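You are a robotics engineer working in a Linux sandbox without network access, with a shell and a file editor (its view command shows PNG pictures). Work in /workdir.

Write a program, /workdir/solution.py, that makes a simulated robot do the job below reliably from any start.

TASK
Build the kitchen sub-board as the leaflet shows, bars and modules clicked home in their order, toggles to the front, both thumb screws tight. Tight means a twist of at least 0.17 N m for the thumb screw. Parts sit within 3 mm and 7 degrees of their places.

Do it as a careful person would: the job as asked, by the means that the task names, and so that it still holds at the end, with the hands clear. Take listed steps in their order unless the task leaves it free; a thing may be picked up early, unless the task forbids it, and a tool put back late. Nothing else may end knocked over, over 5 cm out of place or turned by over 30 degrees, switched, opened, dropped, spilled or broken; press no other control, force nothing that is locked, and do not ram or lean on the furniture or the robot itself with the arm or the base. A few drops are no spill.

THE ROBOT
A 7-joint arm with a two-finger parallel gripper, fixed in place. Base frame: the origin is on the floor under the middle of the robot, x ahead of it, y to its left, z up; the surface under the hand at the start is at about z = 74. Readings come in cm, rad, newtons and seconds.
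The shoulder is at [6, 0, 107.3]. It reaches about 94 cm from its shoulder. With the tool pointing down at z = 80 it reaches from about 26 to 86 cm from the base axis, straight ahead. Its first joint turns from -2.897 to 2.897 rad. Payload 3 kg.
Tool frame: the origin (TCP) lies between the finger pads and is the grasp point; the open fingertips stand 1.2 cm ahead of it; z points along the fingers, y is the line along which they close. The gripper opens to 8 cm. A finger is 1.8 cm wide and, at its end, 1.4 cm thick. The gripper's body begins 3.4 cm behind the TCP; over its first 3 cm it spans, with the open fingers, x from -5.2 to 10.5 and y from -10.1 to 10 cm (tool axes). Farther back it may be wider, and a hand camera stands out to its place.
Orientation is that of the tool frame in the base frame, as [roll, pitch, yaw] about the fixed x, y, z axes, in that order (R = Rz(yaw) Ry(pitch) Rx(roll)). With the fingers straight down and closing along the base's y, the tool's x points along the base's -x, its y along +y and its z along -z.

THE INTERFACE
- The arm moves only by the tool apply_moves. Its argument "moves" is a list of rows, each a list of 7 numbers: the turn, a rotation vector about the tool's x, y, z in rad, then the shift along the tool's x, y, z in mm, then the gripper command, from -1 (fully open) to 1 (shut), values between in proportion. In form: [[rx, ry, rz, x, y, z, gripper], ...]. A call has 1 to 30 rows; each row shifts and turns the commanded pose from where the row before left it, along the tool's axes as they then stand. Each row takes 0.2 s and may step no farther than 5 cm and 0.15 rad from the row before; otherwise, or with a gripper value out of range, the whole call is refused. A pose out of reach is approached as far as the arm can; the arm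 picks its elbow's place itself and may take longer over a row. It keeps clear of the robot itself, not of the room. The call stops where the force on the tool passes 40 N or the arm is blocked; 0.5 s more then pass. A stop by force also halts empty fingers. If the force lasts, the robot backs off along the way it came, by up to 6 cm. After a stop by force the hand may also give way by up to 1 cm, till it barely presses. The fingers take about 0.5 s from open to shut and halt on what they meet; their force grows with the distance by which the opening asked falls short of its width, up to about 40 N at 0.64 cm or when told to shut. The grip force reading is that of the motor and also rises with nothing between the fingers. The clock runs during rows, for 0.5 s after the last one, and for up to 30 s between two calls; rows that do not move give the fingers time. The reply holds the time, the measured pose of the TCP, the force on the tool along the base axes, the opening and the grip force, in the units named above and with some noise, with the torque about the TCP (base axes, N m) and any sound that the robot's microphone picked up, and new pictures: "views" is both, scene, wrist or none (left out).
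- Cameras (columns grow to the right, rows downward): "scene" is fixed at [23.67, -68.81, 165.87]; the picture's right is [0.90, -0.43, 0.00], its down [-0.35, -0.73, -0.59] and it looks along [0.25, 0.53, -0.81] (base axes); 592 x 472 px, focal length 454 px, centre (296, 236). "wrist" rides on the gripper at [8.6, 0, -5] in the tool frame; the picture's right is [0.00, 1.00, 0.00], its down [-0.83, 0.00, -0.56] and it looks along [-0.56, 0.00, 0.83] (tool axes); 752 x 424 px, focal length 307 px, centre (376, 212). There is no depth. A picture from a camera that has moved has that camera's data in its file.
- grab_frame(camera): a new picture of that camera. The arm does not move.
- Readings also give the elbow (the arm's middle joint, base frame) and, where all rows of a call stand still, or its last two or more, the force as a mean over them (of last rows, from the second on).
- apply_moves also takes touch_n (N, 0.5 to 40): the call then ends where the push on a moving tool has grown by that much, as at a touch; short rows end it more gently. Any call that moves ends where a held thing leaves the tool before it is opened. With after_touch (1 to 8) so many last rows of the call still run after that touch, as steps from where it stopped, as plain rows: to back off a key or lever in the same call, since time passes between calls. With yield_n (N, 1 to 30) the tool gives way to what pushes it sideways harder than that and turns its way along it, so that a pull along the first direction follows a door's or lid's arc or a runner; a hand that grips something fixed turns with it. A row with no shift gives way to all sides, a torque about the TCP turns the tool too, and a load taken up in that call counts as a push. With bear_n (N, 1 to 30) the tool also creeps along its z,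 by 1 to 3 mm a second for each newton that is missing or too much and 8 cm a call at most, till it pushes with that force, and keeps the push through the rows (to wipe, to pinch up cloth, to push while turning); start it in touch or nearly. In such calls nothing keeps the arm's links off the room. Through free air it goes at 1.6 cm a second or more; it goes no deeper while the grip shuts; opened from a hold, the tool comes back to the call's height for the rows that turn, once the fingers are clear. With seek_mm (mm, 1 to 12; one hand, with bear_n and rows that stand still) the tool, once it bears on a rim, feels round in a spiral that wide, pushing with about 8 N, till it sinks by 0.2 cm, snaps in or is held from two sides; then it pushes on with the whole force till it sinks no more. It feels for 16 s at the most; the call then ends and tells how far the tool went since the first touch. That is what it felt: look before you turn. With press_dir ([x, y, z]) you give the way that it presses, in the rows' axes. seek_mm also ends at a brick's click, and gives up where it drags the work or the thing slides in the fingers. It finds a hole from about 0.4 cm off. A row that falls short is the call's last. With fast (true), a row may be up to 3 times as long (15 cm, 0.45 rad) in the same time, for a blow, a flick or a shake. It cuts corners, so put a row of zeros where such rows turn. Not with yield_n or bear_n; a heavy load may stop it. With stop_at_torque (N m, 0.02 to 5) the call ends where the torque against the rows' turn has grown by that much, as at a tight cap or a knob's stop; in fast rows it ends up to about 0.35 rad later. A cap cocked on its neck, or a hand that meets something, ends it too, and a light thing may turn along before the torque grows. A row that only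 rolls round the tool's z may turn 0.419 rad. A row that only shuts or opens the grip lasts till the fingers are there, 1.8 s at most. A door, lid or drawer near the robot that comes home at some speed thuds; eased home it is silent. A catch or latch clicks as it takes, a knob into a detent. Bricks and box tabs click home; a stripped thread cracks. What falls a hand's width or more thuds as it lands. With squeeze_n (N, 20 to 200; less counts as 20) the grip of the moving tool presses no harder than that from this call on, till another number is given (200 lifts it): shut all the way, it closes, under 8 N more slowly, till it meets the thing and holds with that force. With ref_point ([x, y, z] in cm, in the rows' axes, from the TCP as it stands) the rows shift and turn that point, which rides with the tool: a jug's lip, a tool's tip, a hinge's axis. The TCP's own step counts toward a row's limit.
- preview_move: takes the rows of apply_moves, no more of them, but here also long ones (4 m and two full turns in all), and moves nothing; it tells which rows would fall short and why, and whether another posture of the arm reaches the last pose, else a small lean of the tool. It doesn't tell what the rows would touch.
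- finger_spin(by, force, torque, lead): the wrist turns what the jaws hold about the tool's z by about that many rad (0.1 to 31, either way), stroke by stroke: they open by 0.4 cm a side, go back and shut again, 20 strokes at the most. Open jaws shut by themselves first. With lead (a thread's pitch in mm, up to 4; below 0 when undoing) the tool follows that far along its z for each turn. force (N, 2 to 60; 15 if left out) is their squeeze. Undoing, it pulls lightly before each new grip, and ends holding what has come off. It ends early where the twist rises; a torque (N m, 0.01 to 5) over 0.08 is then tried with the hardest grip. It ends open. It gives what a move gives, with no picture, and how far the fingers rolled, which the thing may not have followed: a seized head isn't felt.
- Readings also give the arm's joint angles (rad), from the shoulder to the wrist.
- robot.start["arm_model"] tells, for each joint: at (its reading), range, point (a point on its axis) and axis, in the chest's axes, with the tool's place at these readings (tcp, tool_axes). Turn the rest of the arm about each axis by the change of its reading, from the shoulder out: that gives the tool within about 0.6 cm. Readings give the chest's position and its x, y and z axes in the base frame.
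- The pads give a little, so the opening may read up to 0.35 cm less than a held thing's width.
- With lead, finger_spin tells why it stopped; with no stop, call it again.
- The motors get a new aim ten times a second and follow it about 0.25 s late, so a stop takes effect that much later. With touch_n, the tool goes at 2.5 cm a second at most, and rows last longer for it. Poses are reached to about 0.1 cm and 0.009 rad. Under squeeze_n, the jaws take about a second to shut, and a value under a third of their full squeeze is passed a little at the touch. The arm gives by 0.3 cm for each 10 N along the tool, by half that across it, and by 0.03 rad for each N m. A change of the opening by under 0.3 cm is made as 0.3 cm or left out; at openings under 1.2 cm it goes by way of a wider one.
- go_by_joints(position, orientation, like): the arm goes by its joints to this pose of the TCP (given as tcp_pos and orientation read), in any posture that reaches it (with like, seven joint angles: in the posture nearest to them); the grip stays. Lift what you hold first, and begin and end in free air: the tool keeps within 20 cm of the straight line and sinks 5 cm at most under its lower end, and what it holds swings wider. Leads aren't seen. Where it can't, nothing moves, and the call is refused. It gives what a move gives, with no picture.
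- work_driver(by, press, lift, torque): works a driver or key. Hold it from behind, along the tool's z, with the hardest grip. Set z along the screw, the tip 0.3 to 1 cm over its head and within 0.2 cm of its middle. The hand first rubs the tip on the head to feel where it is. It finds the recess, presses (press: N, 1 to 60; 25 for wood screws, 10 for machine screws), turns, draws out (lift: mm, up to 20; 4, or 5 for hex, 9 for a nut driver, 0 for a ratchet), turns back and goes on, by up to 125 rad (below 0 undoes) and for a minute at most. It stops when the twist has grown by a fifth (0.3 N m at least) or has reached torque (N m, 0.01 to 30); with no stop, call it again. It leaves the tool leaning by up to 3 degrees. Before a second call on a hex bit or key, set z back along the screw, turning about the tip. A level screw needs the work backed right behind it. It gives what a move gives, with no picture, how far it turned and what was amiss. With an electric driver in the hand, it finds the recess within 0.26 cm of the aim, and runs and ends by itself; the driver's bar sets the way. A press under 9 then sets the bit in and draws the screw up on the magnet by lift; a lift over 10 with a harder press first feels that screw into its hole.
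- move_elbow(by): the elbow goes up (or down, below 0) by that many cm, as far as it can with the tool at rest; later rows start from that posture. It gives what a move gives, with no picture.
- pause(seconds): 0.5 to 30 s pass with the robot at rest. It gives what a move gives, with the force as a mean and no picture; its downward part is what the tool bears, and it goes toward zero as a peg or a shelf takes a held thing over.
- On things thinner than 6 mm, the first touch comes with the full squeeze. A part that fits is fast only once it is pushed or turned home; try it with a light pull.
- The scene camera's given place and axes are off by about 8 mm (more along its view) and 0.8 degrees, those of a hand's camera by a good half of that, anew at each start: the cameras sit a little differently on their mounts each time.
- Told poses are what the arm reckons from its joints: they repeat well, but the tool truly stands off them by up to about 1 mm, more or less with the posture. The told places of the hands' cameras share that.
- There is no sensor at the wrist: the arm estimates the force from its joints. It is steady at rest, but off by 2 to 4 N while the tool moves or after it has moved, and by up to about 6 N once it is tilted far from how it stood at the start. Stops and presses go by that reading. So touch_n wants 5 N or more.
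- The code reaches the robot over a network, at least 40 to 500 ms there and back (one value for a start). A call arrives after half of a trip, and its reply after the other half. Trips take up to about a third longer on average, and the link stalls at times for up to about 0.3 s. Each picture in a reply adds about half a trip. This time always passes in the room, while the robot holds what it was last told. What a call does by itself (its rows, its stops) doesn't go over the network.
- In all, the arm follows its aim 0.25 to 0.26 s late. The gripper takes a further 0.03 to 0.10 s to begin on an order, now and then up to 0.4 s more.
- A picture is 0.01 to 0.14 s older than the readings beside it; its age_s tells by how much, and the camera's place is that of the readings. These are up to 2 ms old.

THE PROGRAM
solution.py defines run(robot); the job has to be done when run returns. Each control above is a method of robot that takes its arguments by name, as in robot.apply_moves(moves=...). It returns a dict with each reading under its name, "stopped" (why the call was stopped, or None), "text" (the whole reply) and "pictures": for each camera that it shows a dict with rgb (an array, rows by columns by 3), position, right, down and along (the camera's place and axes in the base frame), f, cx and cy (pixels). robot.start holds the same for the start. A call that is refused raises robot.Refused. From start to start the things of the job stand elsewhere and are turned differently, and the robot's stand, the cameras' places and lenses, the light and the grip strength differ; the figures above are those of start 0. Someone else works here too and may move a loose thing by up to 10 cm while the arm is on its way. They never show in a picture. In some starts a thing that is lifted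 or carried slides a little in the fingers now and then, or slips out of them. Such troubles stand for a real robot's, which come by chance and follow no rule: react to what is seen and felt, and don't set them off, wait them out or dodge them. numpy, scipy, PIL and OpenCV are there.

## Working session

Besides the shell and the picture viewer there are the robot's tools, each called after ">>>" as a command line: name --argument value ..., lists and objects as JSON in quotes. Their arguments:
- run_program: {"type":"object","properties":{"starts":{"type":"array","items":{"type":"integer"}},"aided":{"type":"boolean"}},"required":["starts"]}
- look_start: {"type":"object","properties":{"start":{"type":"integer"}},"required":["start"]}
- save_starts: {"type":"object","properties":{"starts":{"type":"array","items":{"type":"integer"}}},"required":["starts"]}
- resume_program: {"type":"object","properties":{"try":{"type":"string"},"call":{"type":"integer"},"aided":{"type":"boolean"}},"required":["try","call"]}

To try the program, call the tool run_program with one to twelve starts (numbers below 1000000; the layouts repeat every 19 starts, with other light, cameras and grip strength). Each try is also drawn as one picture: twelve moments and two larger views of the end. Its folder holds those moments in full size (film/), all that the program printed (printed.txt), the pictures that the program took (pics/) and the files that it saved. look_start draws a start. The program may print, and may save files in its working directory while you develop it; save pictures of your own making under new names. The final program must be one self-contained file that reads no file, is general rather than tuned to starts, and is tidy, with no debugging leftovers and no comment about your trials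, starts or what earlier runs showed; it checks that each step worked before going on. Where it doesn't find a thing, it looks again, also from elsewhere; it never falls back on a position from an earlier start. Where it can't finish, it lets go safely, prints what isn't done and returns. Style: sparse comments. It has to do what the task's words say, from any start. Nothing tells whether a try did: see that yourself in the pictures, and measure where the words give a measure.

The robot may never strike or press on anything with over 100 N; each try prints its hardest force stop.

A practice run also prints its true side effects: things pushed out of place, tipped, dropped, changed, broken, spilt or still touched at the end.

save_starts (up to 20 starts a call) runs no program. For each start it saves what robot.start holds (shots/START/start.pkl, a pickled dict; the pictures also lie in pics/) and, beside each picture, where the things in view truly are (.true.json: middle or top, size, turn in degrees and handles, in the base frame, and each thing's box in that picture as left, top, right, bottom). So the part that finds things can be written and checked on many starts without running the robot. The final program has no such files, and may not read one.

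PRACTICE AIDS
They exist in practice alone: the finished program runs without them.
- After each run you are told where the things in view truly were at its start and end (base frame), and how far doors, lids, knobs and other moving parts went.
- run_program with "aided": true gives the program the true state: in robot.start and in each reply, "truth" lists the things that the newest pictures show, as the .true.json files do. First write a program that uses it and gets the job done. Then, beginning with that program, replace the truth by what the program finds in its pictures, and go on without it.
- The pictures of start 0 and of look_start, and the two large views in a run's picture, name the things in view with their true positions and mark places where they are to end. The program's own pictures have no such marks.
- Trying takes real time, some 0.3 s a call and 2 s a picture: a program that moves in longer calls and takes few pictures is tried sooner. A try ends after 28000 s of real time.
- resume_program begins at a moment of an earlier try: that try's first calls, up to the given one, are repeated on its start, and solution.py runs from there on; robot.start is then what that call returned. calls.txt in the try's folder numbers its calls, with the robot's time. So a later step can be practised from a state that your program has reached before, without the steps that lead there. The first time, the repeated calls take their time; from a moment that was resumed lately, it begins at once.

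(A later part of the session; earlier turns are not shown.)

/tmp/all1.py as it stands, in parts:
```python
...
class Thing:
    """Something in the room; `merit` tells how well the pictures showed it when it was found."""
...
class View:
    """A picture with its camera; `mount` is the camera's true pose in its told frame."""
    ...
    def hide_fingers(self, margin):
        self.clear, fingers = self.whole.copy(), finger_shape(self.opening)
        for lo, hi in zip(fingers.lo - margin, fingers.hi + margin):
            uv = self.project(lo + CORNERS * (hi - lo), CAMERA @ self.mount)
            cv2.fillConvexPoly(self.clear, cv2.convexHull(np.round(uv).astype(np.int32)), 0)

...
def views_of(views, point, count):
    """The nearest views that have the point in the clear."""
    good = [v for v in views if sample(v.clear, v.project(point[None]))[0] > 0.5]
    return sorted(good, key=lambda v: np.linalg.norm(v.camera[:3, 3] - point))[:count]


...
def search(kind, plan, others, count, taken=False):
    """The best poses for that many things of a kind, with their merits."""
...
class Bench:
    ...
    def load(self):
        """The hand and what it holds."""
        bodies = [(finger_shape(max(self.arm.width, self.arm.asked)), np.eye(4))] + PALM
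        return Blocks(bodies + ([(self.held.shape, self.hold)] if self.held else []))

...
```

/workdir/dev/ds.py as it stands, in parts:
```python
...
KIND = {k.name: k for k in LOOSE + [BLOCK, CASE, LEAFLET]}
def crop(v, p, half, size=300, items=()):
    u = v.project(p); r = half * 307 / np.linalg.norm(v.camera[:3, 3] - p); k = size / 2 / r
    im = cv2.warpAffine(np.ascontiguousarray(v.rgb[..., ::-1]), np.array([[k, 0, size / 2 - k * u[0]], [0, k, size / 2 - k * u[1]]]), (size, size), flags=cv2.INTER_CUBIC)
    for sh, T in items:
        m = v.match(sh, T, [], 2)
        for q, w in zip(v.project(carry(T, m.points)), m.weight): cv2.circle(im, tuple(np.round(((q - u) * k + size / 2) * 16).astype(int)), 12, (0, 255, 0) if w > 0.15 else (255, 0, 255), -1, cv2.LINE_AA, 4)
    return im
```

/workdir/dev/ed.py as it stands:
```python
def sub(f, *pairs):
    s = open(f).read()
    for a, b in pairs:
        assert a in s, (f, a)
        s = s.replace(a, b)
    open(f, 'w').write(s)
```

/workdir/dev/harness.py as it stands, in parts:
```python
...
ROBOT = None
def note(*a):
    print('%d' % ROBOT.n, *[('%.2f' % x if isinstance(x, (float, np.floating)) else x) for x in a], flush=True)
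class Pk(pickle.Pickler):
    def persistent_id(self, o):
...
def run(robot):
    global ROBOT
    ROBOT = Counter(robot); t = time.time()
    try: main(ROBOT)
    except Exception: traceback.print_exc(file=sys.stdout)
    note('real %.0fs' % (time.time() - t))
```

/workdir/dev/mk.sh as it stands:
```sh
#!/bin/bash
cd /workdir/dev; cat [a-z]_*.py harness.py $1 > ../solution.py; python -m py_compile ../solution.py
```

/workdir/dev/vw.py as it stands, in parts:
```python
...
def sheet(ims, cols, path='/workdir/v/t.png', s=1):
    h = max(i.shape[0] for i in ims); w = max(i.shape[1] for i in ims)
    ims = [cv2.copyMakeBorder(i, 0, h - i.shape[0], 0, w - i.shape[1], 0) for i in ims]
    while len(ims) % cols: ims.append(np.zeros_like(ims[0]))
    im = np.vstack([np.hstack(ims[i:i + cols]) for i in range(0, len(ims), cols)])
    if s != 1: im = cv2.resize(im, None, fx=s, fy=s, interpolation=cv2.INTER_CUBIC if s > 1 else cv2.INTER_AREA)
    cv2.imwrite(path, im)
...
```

```bash
cd /workdir/dev; cat h_work.py; cat core.py ds.py sv2.py t9.py; ls ../runs | tail -8
```

```text
# ---------------------------------------------------------------- the work

TWIST = 0.28


class Job(Bench):
    def __init__(self, robot):
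        super().__init__(robot)
        self.move = self.spot = None

    # ------------------------------------------------------------ taking and setting down

    def relook(self, thing, views, rise=1e-5):
        """Fits a thing anew where it is thought to be."""
        others = self.scene(thing)
        T, support = refine(thing.shape, thing.T, views, others, (6, 3, 2, 1.5), (1, 1, rise, 1e-6, 1e-6, 0.3))
        merit = support * agreement(thing.shape, T, views, others)
        note('  relook %.2f/%.2f' % (merit, thing.merit), 10 * (T - thing.T)[:3, 3], np.degrees(angle_between(T, thing.T)))  # dev
        if merit < max(0.2, 0.5 * thing.merit):
            keep('lost', views[-1], [thing.body])  # dev
            thing.merit = np.inf
            raise Trouble('the %s is not where it was' % thing.kind.name)
        thing.T = T

    def check_neighbours(self, thing, view):
        for other in self.loose():
            if other is not thing and np.linalg.norm(other.middle - thing.middle) < 12 + other.shape.radius:
                if agreement(other.shape, other.T, [view], self.scene(other), unseen=1.0) < 0.3:
                    keep('neighbour', view, [other.body])  # dev
                    self.spot = other.middle
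                    raise Trouble('the %s has been moved' % other.kind.name)

    def learn_facing(self, thing):
        """Looks at the two sides of a thing of which only one bears a mark."""
        mark = thing.T[:3, 2 if thing.kind is CARTRIDGE else 1] * (1 if thing.kind is CARTRIDGE else -1)
        outward = heading(thing.middle - self.arm.model.shoulder)
        sides = [heading(-mark), heading(mark)] if abs(mark[2]) < 0.8 else [outward, outward + 1]
        views = []
        for side in sides:
            views += self.glance(thing.middle, side, 0.85 if abs(mark[2]) < 0.8 else 1.2, 21)
            if views:
                self.relook(thing, views)
                thing.T, vote = facing(thing.kind, thing.T, views, self.scene(thing))
                note('  facing', vote, thing.T[:3, 1:3].T.ravel())  # dev
                keep('facing', views[-1], [thing.body])  # dev
                thing.facing_known = vote > 0.2
                if thing.facing_known:
                    break

    def lower(self, goal, slack=0.3):
        """Goes straight down to a pose, feeling for anything in the way."""
        arm = self.arm
        above = shifted(goal, Z * (arm.T - goal)[2, 3])
        arm.settle(above, 0.1)
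        arm.nudge((goal - above)[:3, 3], step=0.5, touch_n=8)
        if (arm.T - goal)[2, 3] > slack:
            note('  blocked', arm.T[:3, 3] - goal[:3, 3], arm.force, arm.stopped[:60])  # dev
            raise Trouble('something is in the way')

    def rise(self):
        self.arm.follow([self.raised(self.arm.aim)], step=1.5, touch_n=15)

    def take(self, move):
        arm, thing = self.arm, move.thing
        thing.T, self.spot, self.move = move.source, thing.middle, move
        arm.asked = 8
        self.travel(self.raised(thing.T @ move.grip))
        views = [arm.look()]
        self.relook(thing, views)
        self.check_neighbours(thing, views[0])
        arm.asked = move.opening
        arm.follow([self.raised(thing.T @ move.grip)])
        self.lower(thing.T @ move.grip)
        views.append(arm.look())
        self.relook(thing, views, 0.1)
        keep('grasp', views[-1], [thing.body])  # dev
        grasp = thing.T @ move.grip
        arm.settle(shifted(grasp, Z * max(0, SKIM - table_room(grasp, move.width)[0])), 0.08)
        if move.rough:
            arm.jaws(0, squeeze_n=20)
            move.width = arm.width
        arm.jaws(move.width - 0.5, squeeze_n=200)
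        off = inv(arm.T) @ thing.T @ move.grip
        note('  width', arm.width, arm.reply['finger_force'], 'off', 10 * off[:3, 3], np.degrees(rotvec(off[:3, :3])))  # dev
        if abs(arm.width - move.width) > 0.3 or arm.width < 0.25:
            arm.jaws(move.opening)
            thing.merit = np.inf
            raise Trouble('the fingers missed the %s' % thing.kind.name)
        self.held, self.hold = thing, pose(off[:3, 3] * (1, 0, 1), rot(rotvec(off[:3, :3]) * Y)) @ inv(move.grip)
        arm.least = max(arm.width - 0.38, 0.12)
        if not arm.nudge(Z * 2, step=1, touch_n=20):
            raise Trouble('the %s is caught' % thing.kind.name)

    def in_hand(self):
        """Measures how the thing sits between the fingers, where it may have slid; gives the picture."""
        arm, thing = self.arm, self.held
        view, others = arm.look(), self.scene(thing)
        tipping = 0.02 if thing.kind is COVER else 0.004

        def fit(x=0.0, z=0.0, turn=0.0):
            start = arm.T @ pose((x, 0, z), rot(Y * turn)) @ self.hold
            T, support = refine(thing.shape, start, [view], others, (8, 4, 2, 1.5), (0.2, 0.03, 0.1, tipping, 0.08, 0.004), arm.T)
            return support * agreement(thing.shape, T, [view], others), T

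        merit, T = fit()
        first = merit  # dev
        for slide in itertools.product((-0.5, 0, 0.5), (0, 0.5, 1), (-0.2, 0, 0.2)) if merit < 0.45 else ():
            merit, T = max((merit, T), fit(*slide), key=lambda f: f[0] + 0.04 * (f[1] is T))
        change = inv(arm.T) @ T @ inv(self.hold)
        note('  in hand', first, merit, 10 * change[:3, 3], np.degrees(rotvec(change[:3, :3])))  # dev
        keep('hand', view, [(thing.shape, T), self.case.body])  # dev
        # A grommet shows too little to better the first measure, unless it has slid.
        if merit > 0.2 and (thing.kind is not GROMMET or np.linalg.norm(change[:3, 3]) > 0.17):
            self.hold = inv(arm.T) @ T
        return view

    def release(self, opening):
        arm, thing = self.arm, self.held
        thing.T, self.spot = arm.T @ self.hold, carry(arm.T @ self.hold, thing.shape.middle)
        self.held, arm.least = None, 0.0
        arm.jaws(opening)

    def put_down(self):
        arm, thing, move = self.arm, self.held, self.move
        goal = self.planner.resting_place(move, self.hold)
        if goal is None:
            raise Trouble('there is no room to set the %s down' % thing.kind.name)
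        self.travel(self.raised(goal @ inv(self.hold)))
        if not move.rough:
            self.in_hand()
        tool = goal @ inv(self.hold)
        floor = shifted(tool, Z * max(-0.3, SKIM - table_room(tool, move.width)[0] - 0.1))
        arm.follow([self.raised(tool)])
        self.lower(shifted(tool, Z * (1.5 if move.rough else 0.8)), 1.0)
        if not arm.stopped:
            arm.settle(shifted(tool, Z * (arm.T - tool)[2, 3]), 0.06)
            arm.nudge(Z * (floor - arm.T)[2, 3], step=0.12, touch_n=6)
        note('  down', 10 * (arm.T - tool)[:3, 3], arm.force, bool(arm.stopped), goal[:3, 3])  # dev
        self.release(move.width + 1.2)
        thing.T = shifted(goal, Z * (TABLE - thing.shape.lowest(goal)))
        arm.nudge(Z * 3, step=1)
        if move.rough or thing.kind is SCREW:
            self.things.remove(thing)
            self.take_stock(self.spot)

    # ------------------------------------------------------------ fitting

    def check_case(self, view):
        """Corrects the case's pose by a picture taken right over the place of work."""
        case = next((thing for thing in self.things if thing.fitted and thing.kind is COVER), self.case)
        others = self.scene(case, self.held) + [(self.held.shape, self.arm.T @ self.hold)]
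        T, support = refine(case.shape, case.T, [view], others, (3, 2, 1.5), (0.1, 0.1, 0.05, 1e-4, 1e-4, 0.002))
        note('  case', support, 10 * (T - case.T)[:3, 3] @ T[:3, :3])  # dev
        if support > 0.25 and self.held.kind is not COVER:
            self.move_case(T @ inv(case.T) @ self.case.T)

    def insert(self, place):
        arm, thing, move = self.arm, self.held, self.move
        fit = FITS[thing.kind]

        def tool(height=0.0, aside=0.0):
            return self.case.T @ shifted(place, (aside, 0, height)) @ inv(self.hold)

        def height():
            return (arm.T - tool())[2, 3]

        def where(what):  # dev
            note('  ' + what, 10 * (inv(self.case.T @ place) @ arm.T @ self.hold)[:3, 3], 'F', arm.force @ self.case.T[:3, :3], arm.stopped[15:60])  # dev

        self.travel(self.raised(tool(0, fit.aside)))
        self.in_hand()
        arm.follow([self.raised(tool(0, fit.aside))])
        self.lower(tool(fit.entry + 0.45, fit.aside), 0.8)
        for _ in range(3):
            if arm.stopped:
                arm.nudge(Z * max(0.3, fit.entry + 0.45 - height()), step=0.4)
            self.check_case(self.in_hand())
            if self.planner.gaps(tool()[None], move.width, move.width, self.planner.obstacles(thing)).min() < -0.15:
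                raise Trouble('the %s has slid in the fingers' % thing.kind.name)
            arm.settle(tool(fit.entry + 0.35))
            where('over')  # dev
            clicks = arm.clicks
            arm.nudge(-Z * (fit.entry + 0.6), step=0.15, touch_n=min(10, fit.force))
            where('touch')  # dev
            if height() > fit.inside:
                arm.bear(min(fit.force, 15), 2, seek_mm=3)
                where('seek')  # dev
            if height() < fit.inside:
                break
            arm.nudge(Z * (fit.entry + 0.6 - height()), step=0.4)
        else:
            raise Trouble('the %s does not go in' % thing.kind.name)
        if fit.force > 10:
            arm.asked = 0
            arm.bear(fit.force)
            where('press')  # dev
            arm.nudge(Z * GIVE * fit.force)
        self.release(move.width + (1.2 if thing.kind is SCREW else RELEASE))
        self.finish(thing, place, arm.clicks > clicks)

    def finish(self, thing, place, clicked=False):
        """Clicks or screws home a thing that sits in its place, and checks it."""
        thing.T = self.case.T @ place
        self.spot = thing.middle
        if thing.kind is SCREW:
            self.tighten(thing)
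        self.rise()
        if FITS[thing.kind].spot and not clicked:
            clicked = self.press(thing)
        view = self.arm.look()
        others = self.scene(thing)
        T, support = refine(thing.shape, thing.T, [view], others, (6, 3, 2, 1.5), (0.15, 0.15, 0.3, 0.02, 0.02, 0.02))
        merit, off = support * agreement(thing.shape, T, [view], others), (inv(thing.T) @ T)[:3, 3]
        note('  after', merit, 10 * off, 'clicked', clicked)  # dev
        keep('after', view, [thing.body, self.case.body])  # dev
        if merit < 0.15 or np.linalg.norm(off) > 0.28 or (FITS[thing.kind].spot and not clicked and off[2] > 0.1):
            thing.merit = np.inf
            raise Trouble('the %s is not home' % thing.kind.name)
        thing.fitted = True

    def upright_pose(self, point, opening, apart, turns):
        """The handiest pose with the fingers down at a point."""
        poses = np.array([pose(point, rot(Z * turn) @ DOWN) for turn in heading(self.case.T[:, 0]) + turns])
        room = self.planner.gaps(poses, opening, opening, self.planner.obstacles(apart)).min(1)
        cost = self.planner.reach_cost(poses) - 5 * np.minimum(room, 0.4)
        return poses[np.argmin(cost + [0.2 * angle_between(T, self.arm.T) for T in poses])]

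    def press(self, thing):
        """Pushes a part with the shut fingertips; tells whether it clicked."""
        arm, clicks = self.arm, self.arm.clicks
        T = self.upright_pose(carry(thing.T, FITS[thing.kind].spot) + 1.2 * Z, 0, thing, np.arange(4) * np.pi / 2)
        arm.asked = 0
        self.travel(self.raised(T))
        self.lower(shifted(T, Z * 0.8), 0.6)
        arm.settle(shifted(T, Z * (arm.T - T)[2, 3]), 0.06)
        arm.nudge(-Z * 1.0, step=0.15, touch_n=8)
        for force in (27, 30):
            if arm.clicks == clicks:
                arm.bear(force)
                note('  tip', force, 10 * (inv(T) @ arm.T)[:3, 3], arm.force)  # dev
        arm.nudge(Z * 1.5, step=0.5)
        self.rise()
        return arm.clicks > clicks

    def tighten(self, screw):
        arm = self.arm
        point = carry(screw.T, (0, 0, 3.25))
        if tilts(arm.T[None])[0] > 0.04 or np.linalg.norm(arm.T[:3, 3] - point) > 0.35 or arm.width < 3:
            T = self.upright_pose(point, 3.7, screw, np.arange(8) * np.pi / 4)
            if np.linalg.norm(arm.T[:3, 3] - point) < 3:
                self.rise()
            arm.asked = 3.7
            self.travel(self.raised(T))
            self.lower(T)
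            arm.settle(T, 0.05)
        for _ in range(8):
            rolled = arm.spin(by=31, force=15, torque=TWIST, lead=0.7)
            note('  spin', rolled, 10 * (arm.T[:3, 3] - point), arm.stopped)  # dev
            if 'nothing' in arm.stopped:
                break
            if arm.stopped:
                rolled = arm.spin(by=2, force=40, torque=TWIST)
                note('  check', rolled, arm.stopped)  # dev
                if 'twist' in arm.stopped and rolled < 0.3:
                    return
        screw.merit = np.inf
        raise Trouble('the screw does not come tight')

    # ------------------------------------------------------------ the whole job

    def in_case(self, thing):
        return (np.abs(carry(inv(self.case.T), thing.middle)[:2]) < (13.5, 8.3)).all()

    def advance(self, kind, place):
        """Makes one move towards filling a place; True once it is filled."""
        goal = self.case.T @ place
        strays = [thing for thing in self.loose() if self.in_case(thing) and thing.kind is not kind]
        things = strays or sorted(self.loose(kind), key=lambda thing: (
            not self.in_case(thing), thing.T[2, 2] < 0.9, np.linalg.norm(thing.middle - goal[:3, 3])))
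        if not things:
            raise Trouble('the %s is not in sight' % kind.name)
        self.spot = things[0].middle
        if not things[0].facing_known:
            self.learn_facing(things[0])
        for thing in [] if strays else things:
            if any(np.linalg.norm((thing.T @ S - goal)[:2, 3]) < 0.2 and angle_between(thing.T @ S, goal) < 0.3
                   and (thing.T - goal)[2, 3] < FITS[kind].inside + 0.1 for S in kind.same):
                self.finish(thing, place)
                return True
        direct = (self.planner.direct(thing, goal) for thing in things if thing.facing_known and not strays)
        move = next(filter(None, itertools.chain(direct, map(self.planner.aside, things))), None)
        if not move:
            raise Trouble('the %s cannot be taken' % things[0].kind.name)
        note('==', move.thing.kind.name, 'final' if move.final else 'rough' if move.rough else 'aside', move.grip[:3, 3], move.width, np.degrees(tilts(np.array([move.source @ move.grip]))), move.thing.middle, 't=%.0f' % self.arm.reply['time_s'], 'q3 %.2f elbow %.0f' % (self.arm.q[2], self.arm.reply['elbow'][2]))  # dev
        self.take(move)
        if move.final:
            self.insert(place)
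        else:
            self.put_down()
        return move.final

    def recover(self):
        """Frees the hand and finds out how things lie."""
        arm = self.arm
        if self.held and not arm.least:
            self.spot = carry(arm.T @ self.hold, self.held.shape.middle)
            self.things.remove(self.held)
            self.held = None
        self.rise()
        if self.held:
            self.put_down()
        arm.asked = 8
        self.take_stock(np.array([*self.spot[:2], TABLE + 2]))

    def complete(self, kind, place):
        troubles, troubled = 0, False
        for _ in range(20):
            try:
                if troubled:
                    self.recover()
                troubled = False
                if self.advance(kind, place):
                    return
            except Trouble as trouble:
                note('TROUBLE', trouble, self.arm.T[:3, 3], 't=%.0f' % self.arm.reply['time_s'])  # dev
                troubles, troubled = troubles + 1, True
                if troubles > 6:
                    raise
        raise Trouble('the %s could not be brought upright' % kind.name)
from vw import *
import os
_src=''.join(open(_f).read() for _f in sorted(glob.glob('/workdir/dev/[a-z]_*.py'))); open('/tmp/all%d.py' % (os.getpid() % 4),'w').write(_src); exec(compile(_src, '/tmp/all%d.py' % (os.getpid() % 4), 'exec'))
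def note(*a): print(*a)
def keep(*a): pass
np.set_printoptions(precision=2,suppress=True,linewidth=170)
def overlay(v,items,s=2,crop=False,g=1.0):
    im=cv2.resize(cv2.convertScaleAbs(v.rgb[...,::-1],alpha=g),None,fx=s,fy=s,interpolation=cv2.INTER_CUBIC); al=[np.zeros((0,2))]
    for sh,T in items:
        m=v.match(sh,T,[i for i in items if i[1] is not T],2); uv=v.project(carry(T,m.points)); al.append(uv)
        for p,w in zip(uv,m.weight): cv2.circle(im,tuple(np.round(((p+0.5)*s-0.5)*16).astype(int)),9,(0,255,0) if w>0.15 else (255,0,255),-1,cv2.LINE_AA,4)
    al=np.vstack(al)
    if crop and len(al):
        a=np.maximum((al.min(0)-12)*s,0).astype(int);b=((al.max(0)+12)*s).astype(int); im=im[a[1]:b[1],a[0]:b[0]]
    return im
def stock_dump(*a): pass
from core import *
def survey(s):
    d = pickle.load(open(glob.glob('/workdir/runs/00[5-8]_start%d/survey.pkl' % s)[0], 'rb'))
    mount = np.eye(4)
    if os.path.exists('/workdir/dev/cal/%d.pkl' % s):
        mount, d['case'] = pickle.load(open('/workdir/dev/cal/%d.pkl' % s, 'rb'))
    vs = []
    for p, T, w in d['data']:
        v = View(p, mount, T); v.opening = w; v.hide_fingers(0.15 if mount[:3, 3].any() else 0.7); vs.append(v)
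    d['views'] = vs; d['mount'] = mount
    return d
NAMES = {'cable grommet': GROMMET, 'board cover': COVER, 'ten amp breaker': C10, 'twenty amp breaker': C20, 'sixteen amp breaker': C16, 'thirty-two amp breaker': C32,
         'blank module': BLANK, 'main switch module': MAIN, 'safety switch module': SAFETY, 'surge arrester carrier': CARRIER, 'surge cartridge': CARTRIDGE, 'neutral bar': NEUTRAL, 'earth bar': EARTH}
KIND = {k.name: k for k in LOOSE + [BLOCK, CASE, LEAFLET]}
def crop(v, p, half, size=300, items=()):
    u = v.project(p); r = half * 307 / np.linalg.norm(v.camera[:3, 3] - p); k = size / 2 / r
    im = cv2.warpAffine(np.ascontiguousarray(v.rgb[..., ::-1]), np.array([[k, 0, size / 2 - k * u[0]], [0, k, size / 2 - k * u[1]]]), (size, size), flags=cv2.INTER_CUBIC)
    for sh, T in items:
        m = v.match(sh, T, [], 2)
        for q, w in zip(v.project(carry(T, m.points)), m.weight): cv2.circle(im, tuple(np.round(((q - u) * k + size / 2) * 16).astype(int)), 12, (0, 255, 0) if w > 0.15 else (255, 0, 255), -1, cv2.LINE_AA, 4)
    return im
from sv import *
# usage: half scale run/pattern ...
h, s = int(sys.argv[1]), float(sys.argv[2]); ims = []
for a in sys.argv[3:]:
    r, p = a.split('/'); raw = p.endswith('!'); p = p.rstrip('!')
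    for f in sorted(glob.glob('/workdir/runs/%s/v*%s*.pkl' % (r.replace(':', '_start'), p)))[:6]:
        v, items = loadv(f); im = overlay(v, [] if raw else items[:1], s, g=1.3)
        u = np.clip(v.project(carry(items[0][1], items[0][0].middle)), (h, min(h, 212)), (752 - h, 424 - min(h, 212)))
        ims.append(lab(im[int((u[1] - min(h, 212)) * s):int((u[1] + min(h, 212)) * s), int((u[0] - h) * s):int((u[0] + h) * s)], r + ' ' + os.path.basename(f)[1:-4]))
sheet(ims, min(len(ims), max(1, int(1400 / (2 * h * s)))))
from ds import *
import time
def world(s):
    f = 'cal/W%d.pkl' % s
    if not os.path.exists(f):
        d = survey(s); pl = Plan(d['views'], d['case'] @ pose((-5, 3, 0)), (70, 36), 0.2)
        pickle.dump(({k: v for k, v in d['start'].items() if k != 'pictures'}, d['case'], pl.spots()), open(f, 'wb'))
    start, case, spots = pickle.load(open(f, 'rb'))
    things = [Thing(CASE, case), Thing(LEAFLET, pickle.load(open('cal/L%d.pkl' % s, 'rb')))] + [Thing(KIND[n], P) for n, P in pickle.load(open('cal/F%d.pkl' % s, 'rb'))]
    P = Planner(Kinematics(start), things); P.spots = spots
    return P, case
def upname(T): u = T[2, :3]; return ('-' if u.sum() < 0 else '') + 'xyz'[np.abs(u).argmax()] + ('' if np.abs(u).max() > 0.95 else '~')
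if __name__ == '__main__':
  for s in map(int, sys.argv[1:]):
    P, case = world(s); t = time.time(); out = []
    for kind, place in leaflet_steps():
        thing = min((x for x in P.things if x.kind is kind and not x.fitted), key=lambda x: np.linalg.norm(x.middle - P.model.shoulder)); txt = []
        for k in range(5):
            m = P.direct(thing, case @ place) or P.aside(thing)
            if m: m.goal = case @ place if m.final else P.resting_place(m, inv(m.grip))
            if m is None: txt.append('NONE'); break
            if not m.final or kind in (SCREW, COVER) and tilts(np.array([m.goal @ m.grip]))[0] > 0.1: txt.append('%s%s>%s %.1f%s %.0f/%.0f' % ('' if m.thing is thing else '[%s]' % m.thing.kind.name[:4], upname(m.source), 'F' if m.final else upname(m.goal), m.width, ('' if m.opening - m.width > 1 else '!') + 'R' * m.rough, *np.degrees(tilts(np.array([m.source, m.goal]) @ m.grip))))
            m.thing.T = m.goal
            if m.final: break
        if s < 0: print(kind.name, m and (place @ m.grip)[:3, 3] - place[:3, 3], m and (place @ m.grip)[:3, 0], m and m.width)
        thing.T = case @ place; thing.fitted = True
        if txt: out.append(kind.name[:2] + kind.name[-3:] + ': ' + ', '.join(txt))
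    print(s, ' | '.join(out), '%.0fs' % (time.time() - t), flush=True)
019_start1
020_start20
021_start20
022_start0
023_start1
023_start12
023_start15
023_start3
```

```bash
cd /workdir/dev; python - <<'E'
from ed import sub
sub('harness.py', ("""    print('%d' % ROBOT.n, *[('%.2f' % x if isinstance(x, (float, np.floating)) else x) for x in a], flush=True)
""", """    s = ' '.join(['%d' % ROBOT.n] + [str('%.2f' % x if isinstance(x, (float, np.floating)) else x) for x in a])
    open('log.txt', 'a').write(s + '\\n')
    if str(a[0]).startswith(('DONE', 'real')): print(s[:150], flush=True)
"""), ("except Exception: traceback.print_exc(file=sys.stdout)", "except Exception: note(traceback.format_exc()); print(traceback.format_exc()[-200:])"))
E
cat sv.py vw.py; ls ../runs/023_start3 | head -20; ls ../runs/023_start3/stock*; grep -n "TROUBLE\|==" ../runs/023_start3/printed.txt | cut -c1-170
```

```text
from core import *
KINDS = {k.name: k for k in LOOSE + [BLOCK, CASE, LEAFLET]}
def loadv(f):
    d = pickle.load(open(f, 'rb'))
    v = View(dict(rgb=d['rgb'], right=X, down=Y, along=Z, position=0 * X, f=d['f'], cx=376, cy=212), d['mount'], d['tool']); v.opening = d['opening']; v.hide_fingers(0.15)
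    return v, [(KINDS[n].shape, T) for n, T in d['items']]
if __name__ == '__main__':
    # usage: run pattern[,pattern] [half-size px] [scale] [raw]
    fs = sorted(f for p in sys.argv[2].split(',') for f in glob.glob('/workdir/runs/%s*/v*%s*.pkl' % (sys.argv[1], p))); ims = []
    h = int(sys.argv[3]) if len(sys.argv) > 3 else 110; s = float(sys.argv[4]) if len(sys.argv) > 4 else 2
    for f in fs[:12]:
        v, items = loadv(f); im = overlay(v, [] if len(sys.argv) > 5 else items, s)
        u = np.clip(v.project(carry(items[0][1], items[0][0].middle)), (h, min(h, 212)), (752 - h, 424 - min(h, 212)))
        ims.append(lab(im[int((u[1] - min(h, 212)) * s):int((u[1] + min(h, 212)) * s), int((u[0] - h) * s):int((u[0] + h) * s)], os.path.basename(f)[1:-4] if len(fs) < 2 else f.split('/')[-2][4:] + ' ' + os.path.basename(f)[1:-4]))
    sheet(ims, min(len(ims), max(1, int(1400 / (2 * h * s)))))
import pickle, cv2, numpy as np, sys, glob
def load(run, n):
    d = glob.glob('/workdir/runs/%03d_*' % run)[0]
    return pickle.load(open('%s/%s.pkl' % (d, n if isinstance(n, str) else 'p%02d' % n), 'rb'))
def bgr(d): return np.ascontiguousarray(d['pic']['rgb'][..., ::-1])
def sheet(ims, cols, path='/workdir/v/t.png', s=1):
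    h = max(i.shape[0] for i in ims); w = max(i.shape[1] for i in ims)
    ims = [cv2.copyMakeBorder(i, 0, h - i.shape[0], 0, w - i.shape[1], 0) for i in ims]
    while len(ims) % cols: ims.append(np.zeros_like(ims[0]))
    im = np.vstack([np.hstack(ims[i:i + cols]) for i in range(0, len(ims), cols)])
    if s != 1: im = cv2.resize(im, None, fx=s, fy=s, interpolation=cv2.INTER_CUBIC if s > 1 else cv2.INTER_AREA)
    cv2.imwrite(path, im)
def lab(im, t):
    im = im.copy(); cv2.putText(im, str(t), (4, 16), 0, 0.5, (0, 255, 255), 1); return im
from scipy.spatial.transform import Rotation as Rot
def cam(v, h):
    p = v['pic']; Rc = Rot.from_matrix(np.array([p['right'], p['down'], p['along']]).T).as_matrix()
    return np.array(p['position']) + Rc @ h[:3], Rc @ Rot.from_rotvec(h[3:6]).as_matrix()
def ray(v, h, uv):
    p, R = cam(v, h); r = R @ np.array([(uv[0] - 375.5) / 307, (uv[1] - 211.5) / 307, 1]); return p, r / np.linalg.norm(r)
def tri(obs, h, run=3):
    A = np.zeros((3, 3)); b = np.zeros(3)
    for n, uv in obs:
        p, r = ray(load(run, n), h, uv); M = np.eye(3) - np.outer(r, r); A += M; b += M @ p
    return np.linalg.solve(A, b)
def onz(n, uv, z, h, run=3):
    p, r = ray(load(run, n), h, uv); return p + r * (z - p[2]) / r[2]
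def ortho(v, h, o, ex, ey, w, hh, s):
    p, R = cam(v, h); K = np.array([[307, 0, 375.5], [0, 307, 211.5], [0, 0, 1]])
    H = K @ R.T @ np.c_[np.array(ex) / s, np.array(ey) / s, np.array(o) - p]
    return cv2.warpPerspective(bgr(v), H, (int(w * s), int(hh * s)), flags=cv2.WARP_INVERSE_MAP | cv2.INTER_CUBIC)
calls.txt
film
film.png
pics
printed.txt
solution.py
stock0169.pkl
stock0205.pkl
stock0217.pkl
stock0252.pkl
stock0264.pkl
stock0299.pkl
stock0311.pkl
stock0350.pkl
stock0362.pkl
stock0391.pkl
stock0403.pkl
stock0435.pkl
v0052_grasp.pkl
v0058_hand.pkl
../runs/023_start3/stock0169.pkl
../runs/023_start3/stock0205.pkl
../runs/023_start3/stock0217.pkl
../runs/023_start3/stock0252.pkl
../runs/023_start3/stock0264.pkl
../runs/023_start3/stock0299.pkl
../runs/023_start3/stock0311.pkl
../runs/023_start3/stock0350.pkl
../runs/023_start3/stock0362.pkl
../runs/023_start3/stock0391.pkl
../runs/023_start3/stock0403.pkl
../runs/023_start3/stock0435.pkl
9:47 == grommet final [0.   0.   1.66] 0.98 [0.03] [37.48 12.99 75.17] t=111 q3 -0.38 elbow 139
20:69 == grommet final [0.   0.   1.66] 0.98 [0.03] [50.49  0.52 75.17] t=194 q3 -0.34 elbow 138
33:95 == grommet final [0.   0.   1.66] 0.98 [0.03] [62.83  3.39 75.16] t=251 q3 -0.86 elbow 138
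47:123 == grommet final [0.   0.   1.66] 0.98 [0.03] [67.72 -7.04 75.16] t=312 q3 0.23 elbow 133
58:144 == neutral bar final [2.68 0.   3.14] 0.82 [0.03] [43.32  6.09 75.11] t=362 q3 0.32 elbow 133
63:154 TROUBLE it slipped out of the fingers [45.14 36.75 87.74] t=384
74:205 TROUBLE the neutral bar is not in sight [ 21.72  54.15 107.85] t=498
81:252 TROUBLE the neutral bar is not in sight [ 21.78  54.07 107.8 ] t=613
88:299 TROUBLE the neutral bar is not in sight [ 21.77  54.01 107.83] t=729
99:350 TROUBLE the neutral bar is not in sight [ 21.81  54.1  107.81] t=850
100:391 TROUBLE the neutral bar is not in sight [ 21.83  54.18 107.77] t=958
104:435 TROUBLE the neutral bar is not in sight [ 21.87  54.11 107.75] t=1069
```

```bash
cd /workdir/runs; for s in 1 12 15; do echo "--- $s"; grep -n "TROUBLE" 023_start$s/printed.txt | cut -c1-140; ls 023_start$s/stock* | xargs -n1 basename | tr '\n' ' '; done; grep -h "in hand" 022_start0/printed.txt 023_*/printed.txt | wc -l
```

```text
--- 1
115:269 TROUBLE it slipped out of the fingers [ 8.7  71.01 90.93] t=566
139:314 TROUBLE the surge carrier is not where it was [-7.33 64.18 76.03] t=668
152:340 TROUBLE the surge carrier is not where it was [-7.33 64.14 75.96] t=745
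166:368 TROUBLE the surge carrier is not where it was [-7.37 64.17 75.9 ] t=822
179:394 TROUBLE the surge carrier is not where it was [-7.3  64.21 75.95] t=899
193:421 TROUBLE the surge carrier is not where it was [-7.46 64.18 75.96] t=976
208:447 TROUBLE the surge carrier is not where it was [-7.35 64.17 75.87] t=1056
222:475 TROUBLE the surge carrier is not where it was [-7.4  64.16 75.96] t=1133
stock0281.pkl stock0327.pkl stock0355.pkl stock0381.pkl stock0409.pkl stock0436.pkl stock0462.pkl --- 12
11:53 TROUBLE it slipped out of the fingers [58.56 26.69 87.79] t=152
73:180 TROUBLE the grommet does not go in [57.28 51.18 80.84] t=443
125:309 TROUBLE the arm fell short [54.04 50.93 86.48] t=744
184:458 TROUBLE it slipped out of the fingers [14.86 68.33 86.5 ] t=1042
219:527 TROUBLE the 20 A breaker has been moved [18.22 51.37 85.48] t=1206
310:756 TROUBLE the 16 A breaker is not where it was [13.4  64.49 85.55] t=1666
stock0064.pkl stock0202.pkl stock0330.pkl stock0469.pkl stock0538.pkl stock0768.pkl --- 15
41:110 TROUBLE it slipped out of the fingers [61.44  6.08 77.95] t=251
158:372 TROUBLE it slipped out of the fingers [14.71 64.99 88.13] t=779
243:561 TROUBLE it slipped out of the fingers [35.47 63.7  89.75] t=1109
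stock0121.pkl stock0384.pkl stock0572.pkl stock0765.pkl 187
```

```bash
cd /workdir/dev; cat > st.py <<'E'
from ds import *
def stock(run, n):
    d = pickle.load(open(glob.glob('/workdir/runs/%s/stock%04d.pkl' % (run.replace(':', '_start'), n))[0], 'rb'))
    vs = []
    for x in d['views']:
        v = View(dict(rgb=x['rgb'], right=X, down=Y, along=Z, position=0 * X, f=x['f'], cx=376, cy=212), d['mount'], x['tool']); v.opening = x['opening']; v.hide_fingers(0.15); vs.append(v)
    things = []
    for n_, T, m, f in d['things']:
        t = Thing(KIND[n_], T, m); t.fitted = f; things.append(t)
    return d, vs, things
if __name__ == '__main__':
    d, vs, things = stock(sys.argv[1], int(sys.argv[2])); half = float(sys.argv[3]) if len(sys.argv) > 3 else 14
    p = np.array(eval(sys.argv[4])) if len(sys.argv) > 4 else d['point']
    print(d['point'], len(vs))
    sheet([crop(v, p, half, 440) for v in views_of(vs, p, 6)], 3)
E
export OMP_NUM_THREADS=1 OPENBLAS_NUM_THREADS=1; python st.py 023:3 169 14; sed -n 56,66p ../runs/023_start3/printed.txt | cut -c1-200
```

```text
[43.21 38.66 76.  ] 5
140   press [-0.07  0.29 -0.9 ] F [ 0.28 -7.79 15.9 ] 
144   after 0.70 [ 0.29 -0.18 -0.08] clicked False
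144 == neutral bar final [2.68 0.   3.14] 0.82 [0.03] [43.32  6.09 75.11] t=362 q3 0.32 elbow 133
147   relook 0.46/0.29 [0.17 0.24 0.  ] 0.19
150   relook 0.36/0.29 [-0.01 -0.05 -0.26] 0.04
151   width 0.78 34.20 off [-0.24 -0.06  0.62] [-0.12  0.11 -0.02]
154 heard thud, thud
154 TROUBLE it slipped out of the fingers [45.14 36.75 87.74] t=384
156   elbow [ 0.33  0.3   0.41  2.27 -0.19  0.61 -1.48] [ 0.33  0.3   0.41  2.27 -0.19  0.61 -1.48] [20.52, 8.5, 135.29] [20.52, 8.5, 135.29] 1.40 [0.02 0.01 0.  ]
167   elbow [ 0.35  0.13  0.44  2.24 -0.21  0.74 -2.04] [ 0.35  0.13  0.44  2.24 -0.21  0.74 -2.04] [15.49, 7.18, 137.71] [15.49, 7.18, 137.71] 1.20 [ 0.03 -0.01 -0.01]
168   elbow [ 0.35  0.13  0.44  2.24 -0.21  0.74 -2.04] [ 0.35  0.13  0.44  2.24 -0.21  0.74 -2.04] [15.49, 7.18, 137.71] [15.49, 7.18, 137.71] 1.10 [ 0.03 -0.01 -0.01]
```

View /workdir/v/t.png

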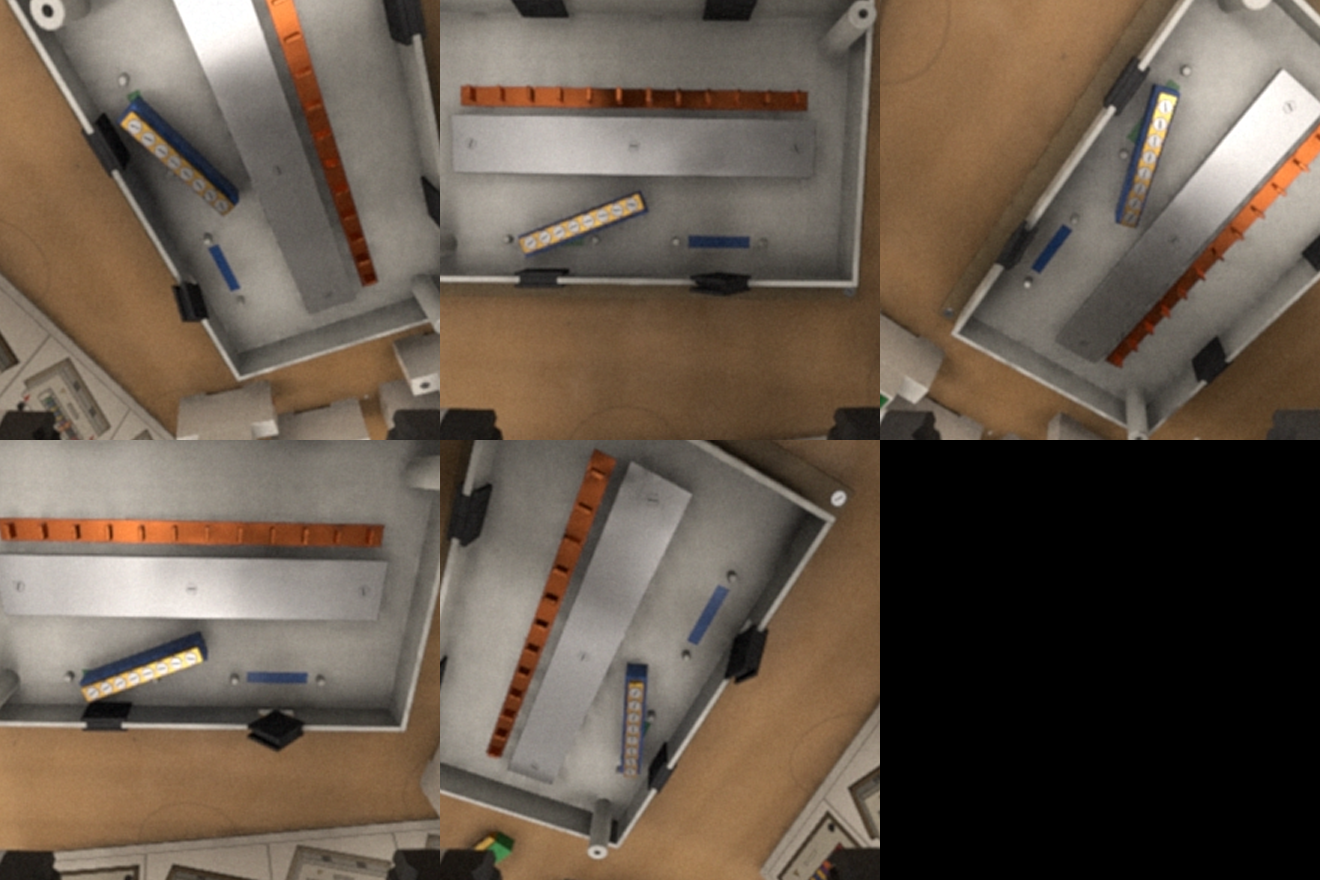

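```bash
cd /workdir/runs; grep -v elbow\ \\[ 023_start3/printed.txt | sed -n 24,42p | cut -c1-150; echo; grep -v elbow\ \\[ 023_start12/printed.txt | awk '$1>=150 && $1<=180' | cut -c1-150;  echo; grep -v elbow\ \\[ 023_start12/printed.txt | awk '$1>=255 && $1<=312' | cut -c1-150; echo; grep -v elbow\ \\[ 023_start12/printed.txt | awk '$1>=830' | grep "==\|down\|facing" | cut -c1-150 | head -14
```

```text
95   after 0.69 [ 0.4  -0.11 -0.79] clicked False
95 == grommet final [0.   0.   1.66] 0.98 [0.03] [62.83  3.39 75.16] t=251 q3 -0.86 elbow 138
100   relook 0.61/0.34 [ 0.95 -0.69 -0.  ] 6.46
103   relook 0.62/0.34 [ 0.54 -0.22 -0.38] 0.36
105   width 0.96 29.10 off [-0.28  0.13 -0.39] [ 0.11 -0.09  0.12]
109   in hand 0.45 0.45 [-0.55 -0.01  0.09] [ 0.02 -0.21  0.  ]
112   in hand 0.39 0.44 [-5.76 -0.01  4.6 ] [  0.02 -12.87   0.01]
112   case 0.57 [-0.45 -0.09  0.92]
117   over [ 0.39  0.55 29.37] F [-0.42 -0.85  1.4 ] 
118   touch [ 0.6   0.21 13.57] F [ 0.07 -1.49  2.7 ] 15: the force on the tool changed by as much 
119   press [-0.11  0.61 12.86] F [-0.   -5.81 14.5 ] 
123   after 0.35 [-0.04 -0.11  0.33] clicked False
123 == grommet final [0.   0.   1.66] 0.98 [0.03] [67.72 -7.04 75.16] t=312 q3 0.23 elbow 133
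125   relook 0.63/0.36 [ 0.83 -0.99 -0.  ] 4.17
128   relook 0.64/0.36 [-0.06  0.06 -0.53] 0.28
130   width 0.96 28.80 off [0.11 0.52 0.04] [ 0.06  0.28 -0.25]
134   in hand 0.46 0.46 [-1.3  -0.02  0.08] [0.01 0.56 0.  ]
137   in hand 0.40 0.40 [-1.1   0.16 -0.02] [0.02 0.8  0.01]
137   case 0.53 [-0.49  0.18 -0.07]

154   in hand 0.10 0.21 [-5.81 -0.29  4.91] [ 0.04 10.11 -0.03]
157   in hand 0.38 0.38 [ 0.01 -0.24 -0.08] [ 0.01  0.35 -0.02]
157   case 0.61 [-0.49 -1.5  -0.27]
162   over [ 0.68  0.2  29.01] F [ 0.64  0.92 -0.2 ] 
163   touch [ 0.41  0.76 18.81] F [1.2  0.36 1.6 ] 11: the force on the tool changed by as much 
164   seek [-0.01  0.2  18.57] F [0.21 1.77 0.6 ] 2: it sank and bears again, or is held from t
166   in hand 0.38 0.38 [-0.04 -0.32 -0.01] [ 0.03 -0.03 -0.04]
166   case 0.63 [0.01 0.13 0.03]
170   over [ 0.25 -0.07 28.86] F [0.49 0.35 0.  ] 
171   touch [ 0.26  0.77 18.76] F [0.49 0.07 1.3 ] 12: the force on the tool changed by as much 
172   seek [-0.19  0.22 18.29] F [ 0.14 -0.28  1.1 ] 2: it sank and bears again, or is held from t
174   in hand 0.31 0.38 [-5.24 -0.1   0.01] [ -0.02 -11.68  -0.01]
174   case 0.63 [-0.14 -0.01 -0.07]
177   over [ 0.27 -0.24 28.71] F [0.07 0.21 0.2 ] 
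178   touch [ 0.18 -0.   16.44] F [0.64 0.07 1.4 ] 13: the force on the tool changed by as much 
179   seek [-1.12  0.06 16.35] F [-0.28 -0.14  1.5 ] 2: it sank and bears again, or is held from t
180 TROUBLE the grommet does not go in [57.28 51.18 80.84] t=443

255   width 1.36 20.20 off [-0.34  0.13 -0.2 ] [-0.77  0.18  0.26]
259   in hand 0.20 0.32 [-4.5   0.05  5.  ] [0.   0.29 0.02]
264   down [ 0.11 -0.18 -1.4 ] [ 0.8 -0.2  1.2] True [67.17 23.77 74.  ]
266 == neutral bar final [2.68 0.   3.14] 0.82 [0.] [67.17 23.77 75.18] t=654 q3 0.04 elbow 126
269   relook 0.33/0.54 [-2.59 -2.3   0.  ] 0.08
273   relook 0.37/0.54 [-2.53 -0.91  0.65] 0.04
275   width 0.78 30.50 off [-0.28 -0.29  0.14] [ 0.32 -0.29 -0.01]
279   in hand 0.29 0.34 [-5.   -0.12  5.15] [ 0.04  0.44 -0.01]
283   in hand 0.27 0.27 [-0.86  0.04 -0.34] [-0.01 -0.19  0.  ]
283   case 0.44 [-0.14  0.76  0.23]
284   over [-0.24  0.2  10.86] F [ 1.34  0.92 -1.  ] 
285   touch [-0.44  0.97  2.56] F [ 1.13  1.13 -0.9 ] 9: the force on the tool changed by as much a
292   tip 27 [-0.51 -3.77 -8.03] [ 0.  -1.7 26.2]
293   tip 30 [-0.51 -5.89 -7.83] [ 2.1 -0.5 30.9]
296   after 0.23 [ 0.4   0.6  -0.68] clicked False
296 == earth bar final [-2.68  0.    3.14] 0.82 [0.05] [49.7  27.03 75.26] t=715 q3 0.38 elbow 124
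300   relook 0.47/0.42 [ 0.62  0.32 -0.  ] 0.08
304   relook 0.43/0.42 [-0.33  0.44 -0.23] 0.06
305   width 0.78 29.90 off [-0.26  0.02 -0.08] [-0.29 -0.1  -0.01]
309 TROUBLE the arm fell short [54.04 50.93 86.48] t=744
312   in hand 0.34 0.34 [-0.44 -0.06 -0.11] [ 0.01 -0.12 -0.  ]

839   down [-0.02  1.18  1.11] [-0.4 -1.4  0.7] True [14.65 69.69 74.  ]
841 == blank module aside [0.   0.   3.55] 1.74 [0.] [14.65 69.69 77.3 ] t=1842 q3 -0.16 elbow 118
857   down [ 0.24 -0.28 -3.1 ] [ 0.7  0.2 -1.8] False [14.65 69.69 74.  ]
859 == blank module aside [0.   0.   3.55] 1.74 [0.] [14.65 69.69 77.3 ] t=1874 q3 -0.15 elbow 123
875   down [0.04 0.08 1.35] [ 0.4 -0.8  0. ] True [14.65 69.69 74.  ]
877 == blank module aside [0.   0.   3.55] 1.74 [0.] [14.65 69.69 77.3 ] t=1907 q3 -0.14 elbow 123
895   down [-0.12 -0.6  -2.92] [ 1.2 -0.5 -0.2] False [14.65 69.69 74.  ]
897 == blank module aside [0.   0.   3.55] 1.74 [0.] [14.65 69.69 77.3 ] t=1940 q3 -0.12 elbow 124
913   down [-0.32  0.5   1.62] [ 0.9 -0.7  0.9] True [14.64 66.29 74.  ]
915 == blank module aside [0.   0.   3.55] 1.74 [0.] [14.64 66.29 77.3 ] t=1971 q3 -0.14 elbow 125
931   down [ 0.09 -0.16 -2.85] [0.8 0.  0.4] False [14.64 66.29 74.  ]
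933 == blank module aside [0.   0.   3.55] 1.74 [0.] [14.64 66.29 77.3 ] t=2002 q3 -0.13 elbow 126
949   down [-0.34  0.82 -2.89] [ 0.6 -0.8 -0.7] False [14.64 66.29 74.  ]
951 == blank module aside [0.   0.   3.55] 1.74 [0.] [14.64 66.29 77.3 ] t=2033 q3 -0.13 elbow 126
```

```bash
cd /workdir/runs; for f in 022_start0 023_start1 023_start12 023_start15 023_start3; do awk -v f=$f '/==/{k=$3" "$4" "$5} /in hand/{print f, k, $0}' $f/printed.txt; done | python -c "
import sys,re,numpy as np
for l in sys.stdin:
    m=re.search(r'in hand (\S+) (\S+) \[(.*?)\] \[(.*?)\]',l); a,b=float(m[1]),float(m[2]); p=np.array(m[3].split(),float); r=np.array(m[4].split(),float)
    if np.abs(p).max()>1.3 or abs(r[1])>2.5 or a<0.3: print(l.split('in hand')[0][4:40].ljust(38),a,b,p.round(1),r[1])
"
```

```text
start0 earth bar aside 231             0.14 0.73 [-1.1  0.   4.1] -0.39
start0 surge cartridge aside 403       0.83 0.83 [-1.1 -0.   1.2] 3.8
start1 grommet final [0. 110           0.29 0.6 [-0.6  0.4  9.6] 0.49
start12 grommet final [0. 78           0.35 0.35 [-1.3 -0.  -0.2] 0.3
start12 grommet final [0. 99           0.2 0.2 [-1.1  0.  -0.4] 0.54
start12 grommet final [0. 106          0.2 0.2 [-1.5  0.  -0.5] 0.61
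start12 grommet final [0. 125          0.29 0.29 [-0.7  0.1 -0.2] 0.0
start12 grommet final [0. 128          0.27 0.27 [-1.   0.2 -0.3] -0.62
start12 grommet final [0. 154          0.1 0.21 [-5.8 -0.3  4.9] 10.11
start12 grommet final [0. 174          0.31 0.38 [-5.2 -0.1  0. ] -11.68
start12 grommet final [0. 212          0.23 0.23 [-1.1  0.2 -0.4] 0.98
start12 grommet final [0. 215          0.28 0.28 [-1.1  0.  -0.4] 0.98
start12 neutral bar aside 238          0.33 0.6 [-4.4 -0.   5.2] -1.03
start12 neutral bar aside 259          0.2 0.32 [-4.5  0.   5. ] 0.29
start12 neutral bar final 279          0.29 0.34 [-5.  -0.1  5.2] 0.44
start12 neutral bar final 283          0.27 0.27 [-0.9  0.  -0.3] -0.19
start12 surge carrier aside 486        0.28 0.28 [ 0.8 -0.1  0. ] -0.03
start12 surge cartridge final 569      0.02 0.63 [-0.9 -0.   4. ] 2.22
start12 16 A breaker 746               0.16 0.27 [-5.3  0.1  4.9] 3.01
start12 blank module aside 853         0.29 0.38 [-5.4 -0.   4.9] 0.01
start12 blank module aside 890         0.34 0.45 [-3.5  0.   5.3] 2.41
start12 blank module aside 927         0.25 0.39 [-3.9  0.   5.3] 2.16
start12 blank module aside 945         0.35 0.44 [-3.7  0.   5.2] 2.37
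start12 blank module aside 982         0.26 0.37 [-4.8  0.   5. ] 0.82
start12 blank module aside 1002        0.36 0.48 [-3.6  0.   5.3] 2.19
start12 blank module aside 1020        0.25 0.34 [-5.2 -0.   5. ] 0.21
start12 blank module aside 1038        0.25 0.38 [-5.3 -0.   5.1] 0.06
start12 blank module aside 1101        0.12 0.38 [ 1.2 -0.3  9.9] 0.58
start12 blank module aside 1119        0.33 0.46 [-3.3  0.   5.3] 2.06
start12 blank module aside 1139        0.25 0.45 [-3.9 -0.2  5.6] 2.38
start12 blank module aside 1158        0.36 0.43 [-3.7  0.   5.2] 2.0
start12 blank module aside 1176        0.31 0.4 [-4.1 -0.1  5.3] 2.39
start12 blank module aside 1195        0.22 0.38 [-5.6 -0.   5. ] 0.02
start15 thumb screw aside 747          0.0 0.0 [-0. -0. -0.] -0.0
start3 grommet final [0. 84            0.51 0.51 [-1.6 -0.  -0.3] 0.26
start3 grommet final [0. 87            0.5 0.5 [-1.5 -0.  -0.3] 0.61
start3 grommet final [0. 112           0.39 0.44 [-5.8 -0.   4.6] -12.87
```

```bash
cd /workdir/dev; export OMP_NUM_THREADS=1 OPENBLAS_NUM_THREADS=1; python sv2.py 170 1.35 023:12/0238_hand 023:12/0259_hand 023:12/0279_hand 023:12/0746_hand 023:12/0890_hand 023:12/0154_hand
```

```text
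(no output)
```

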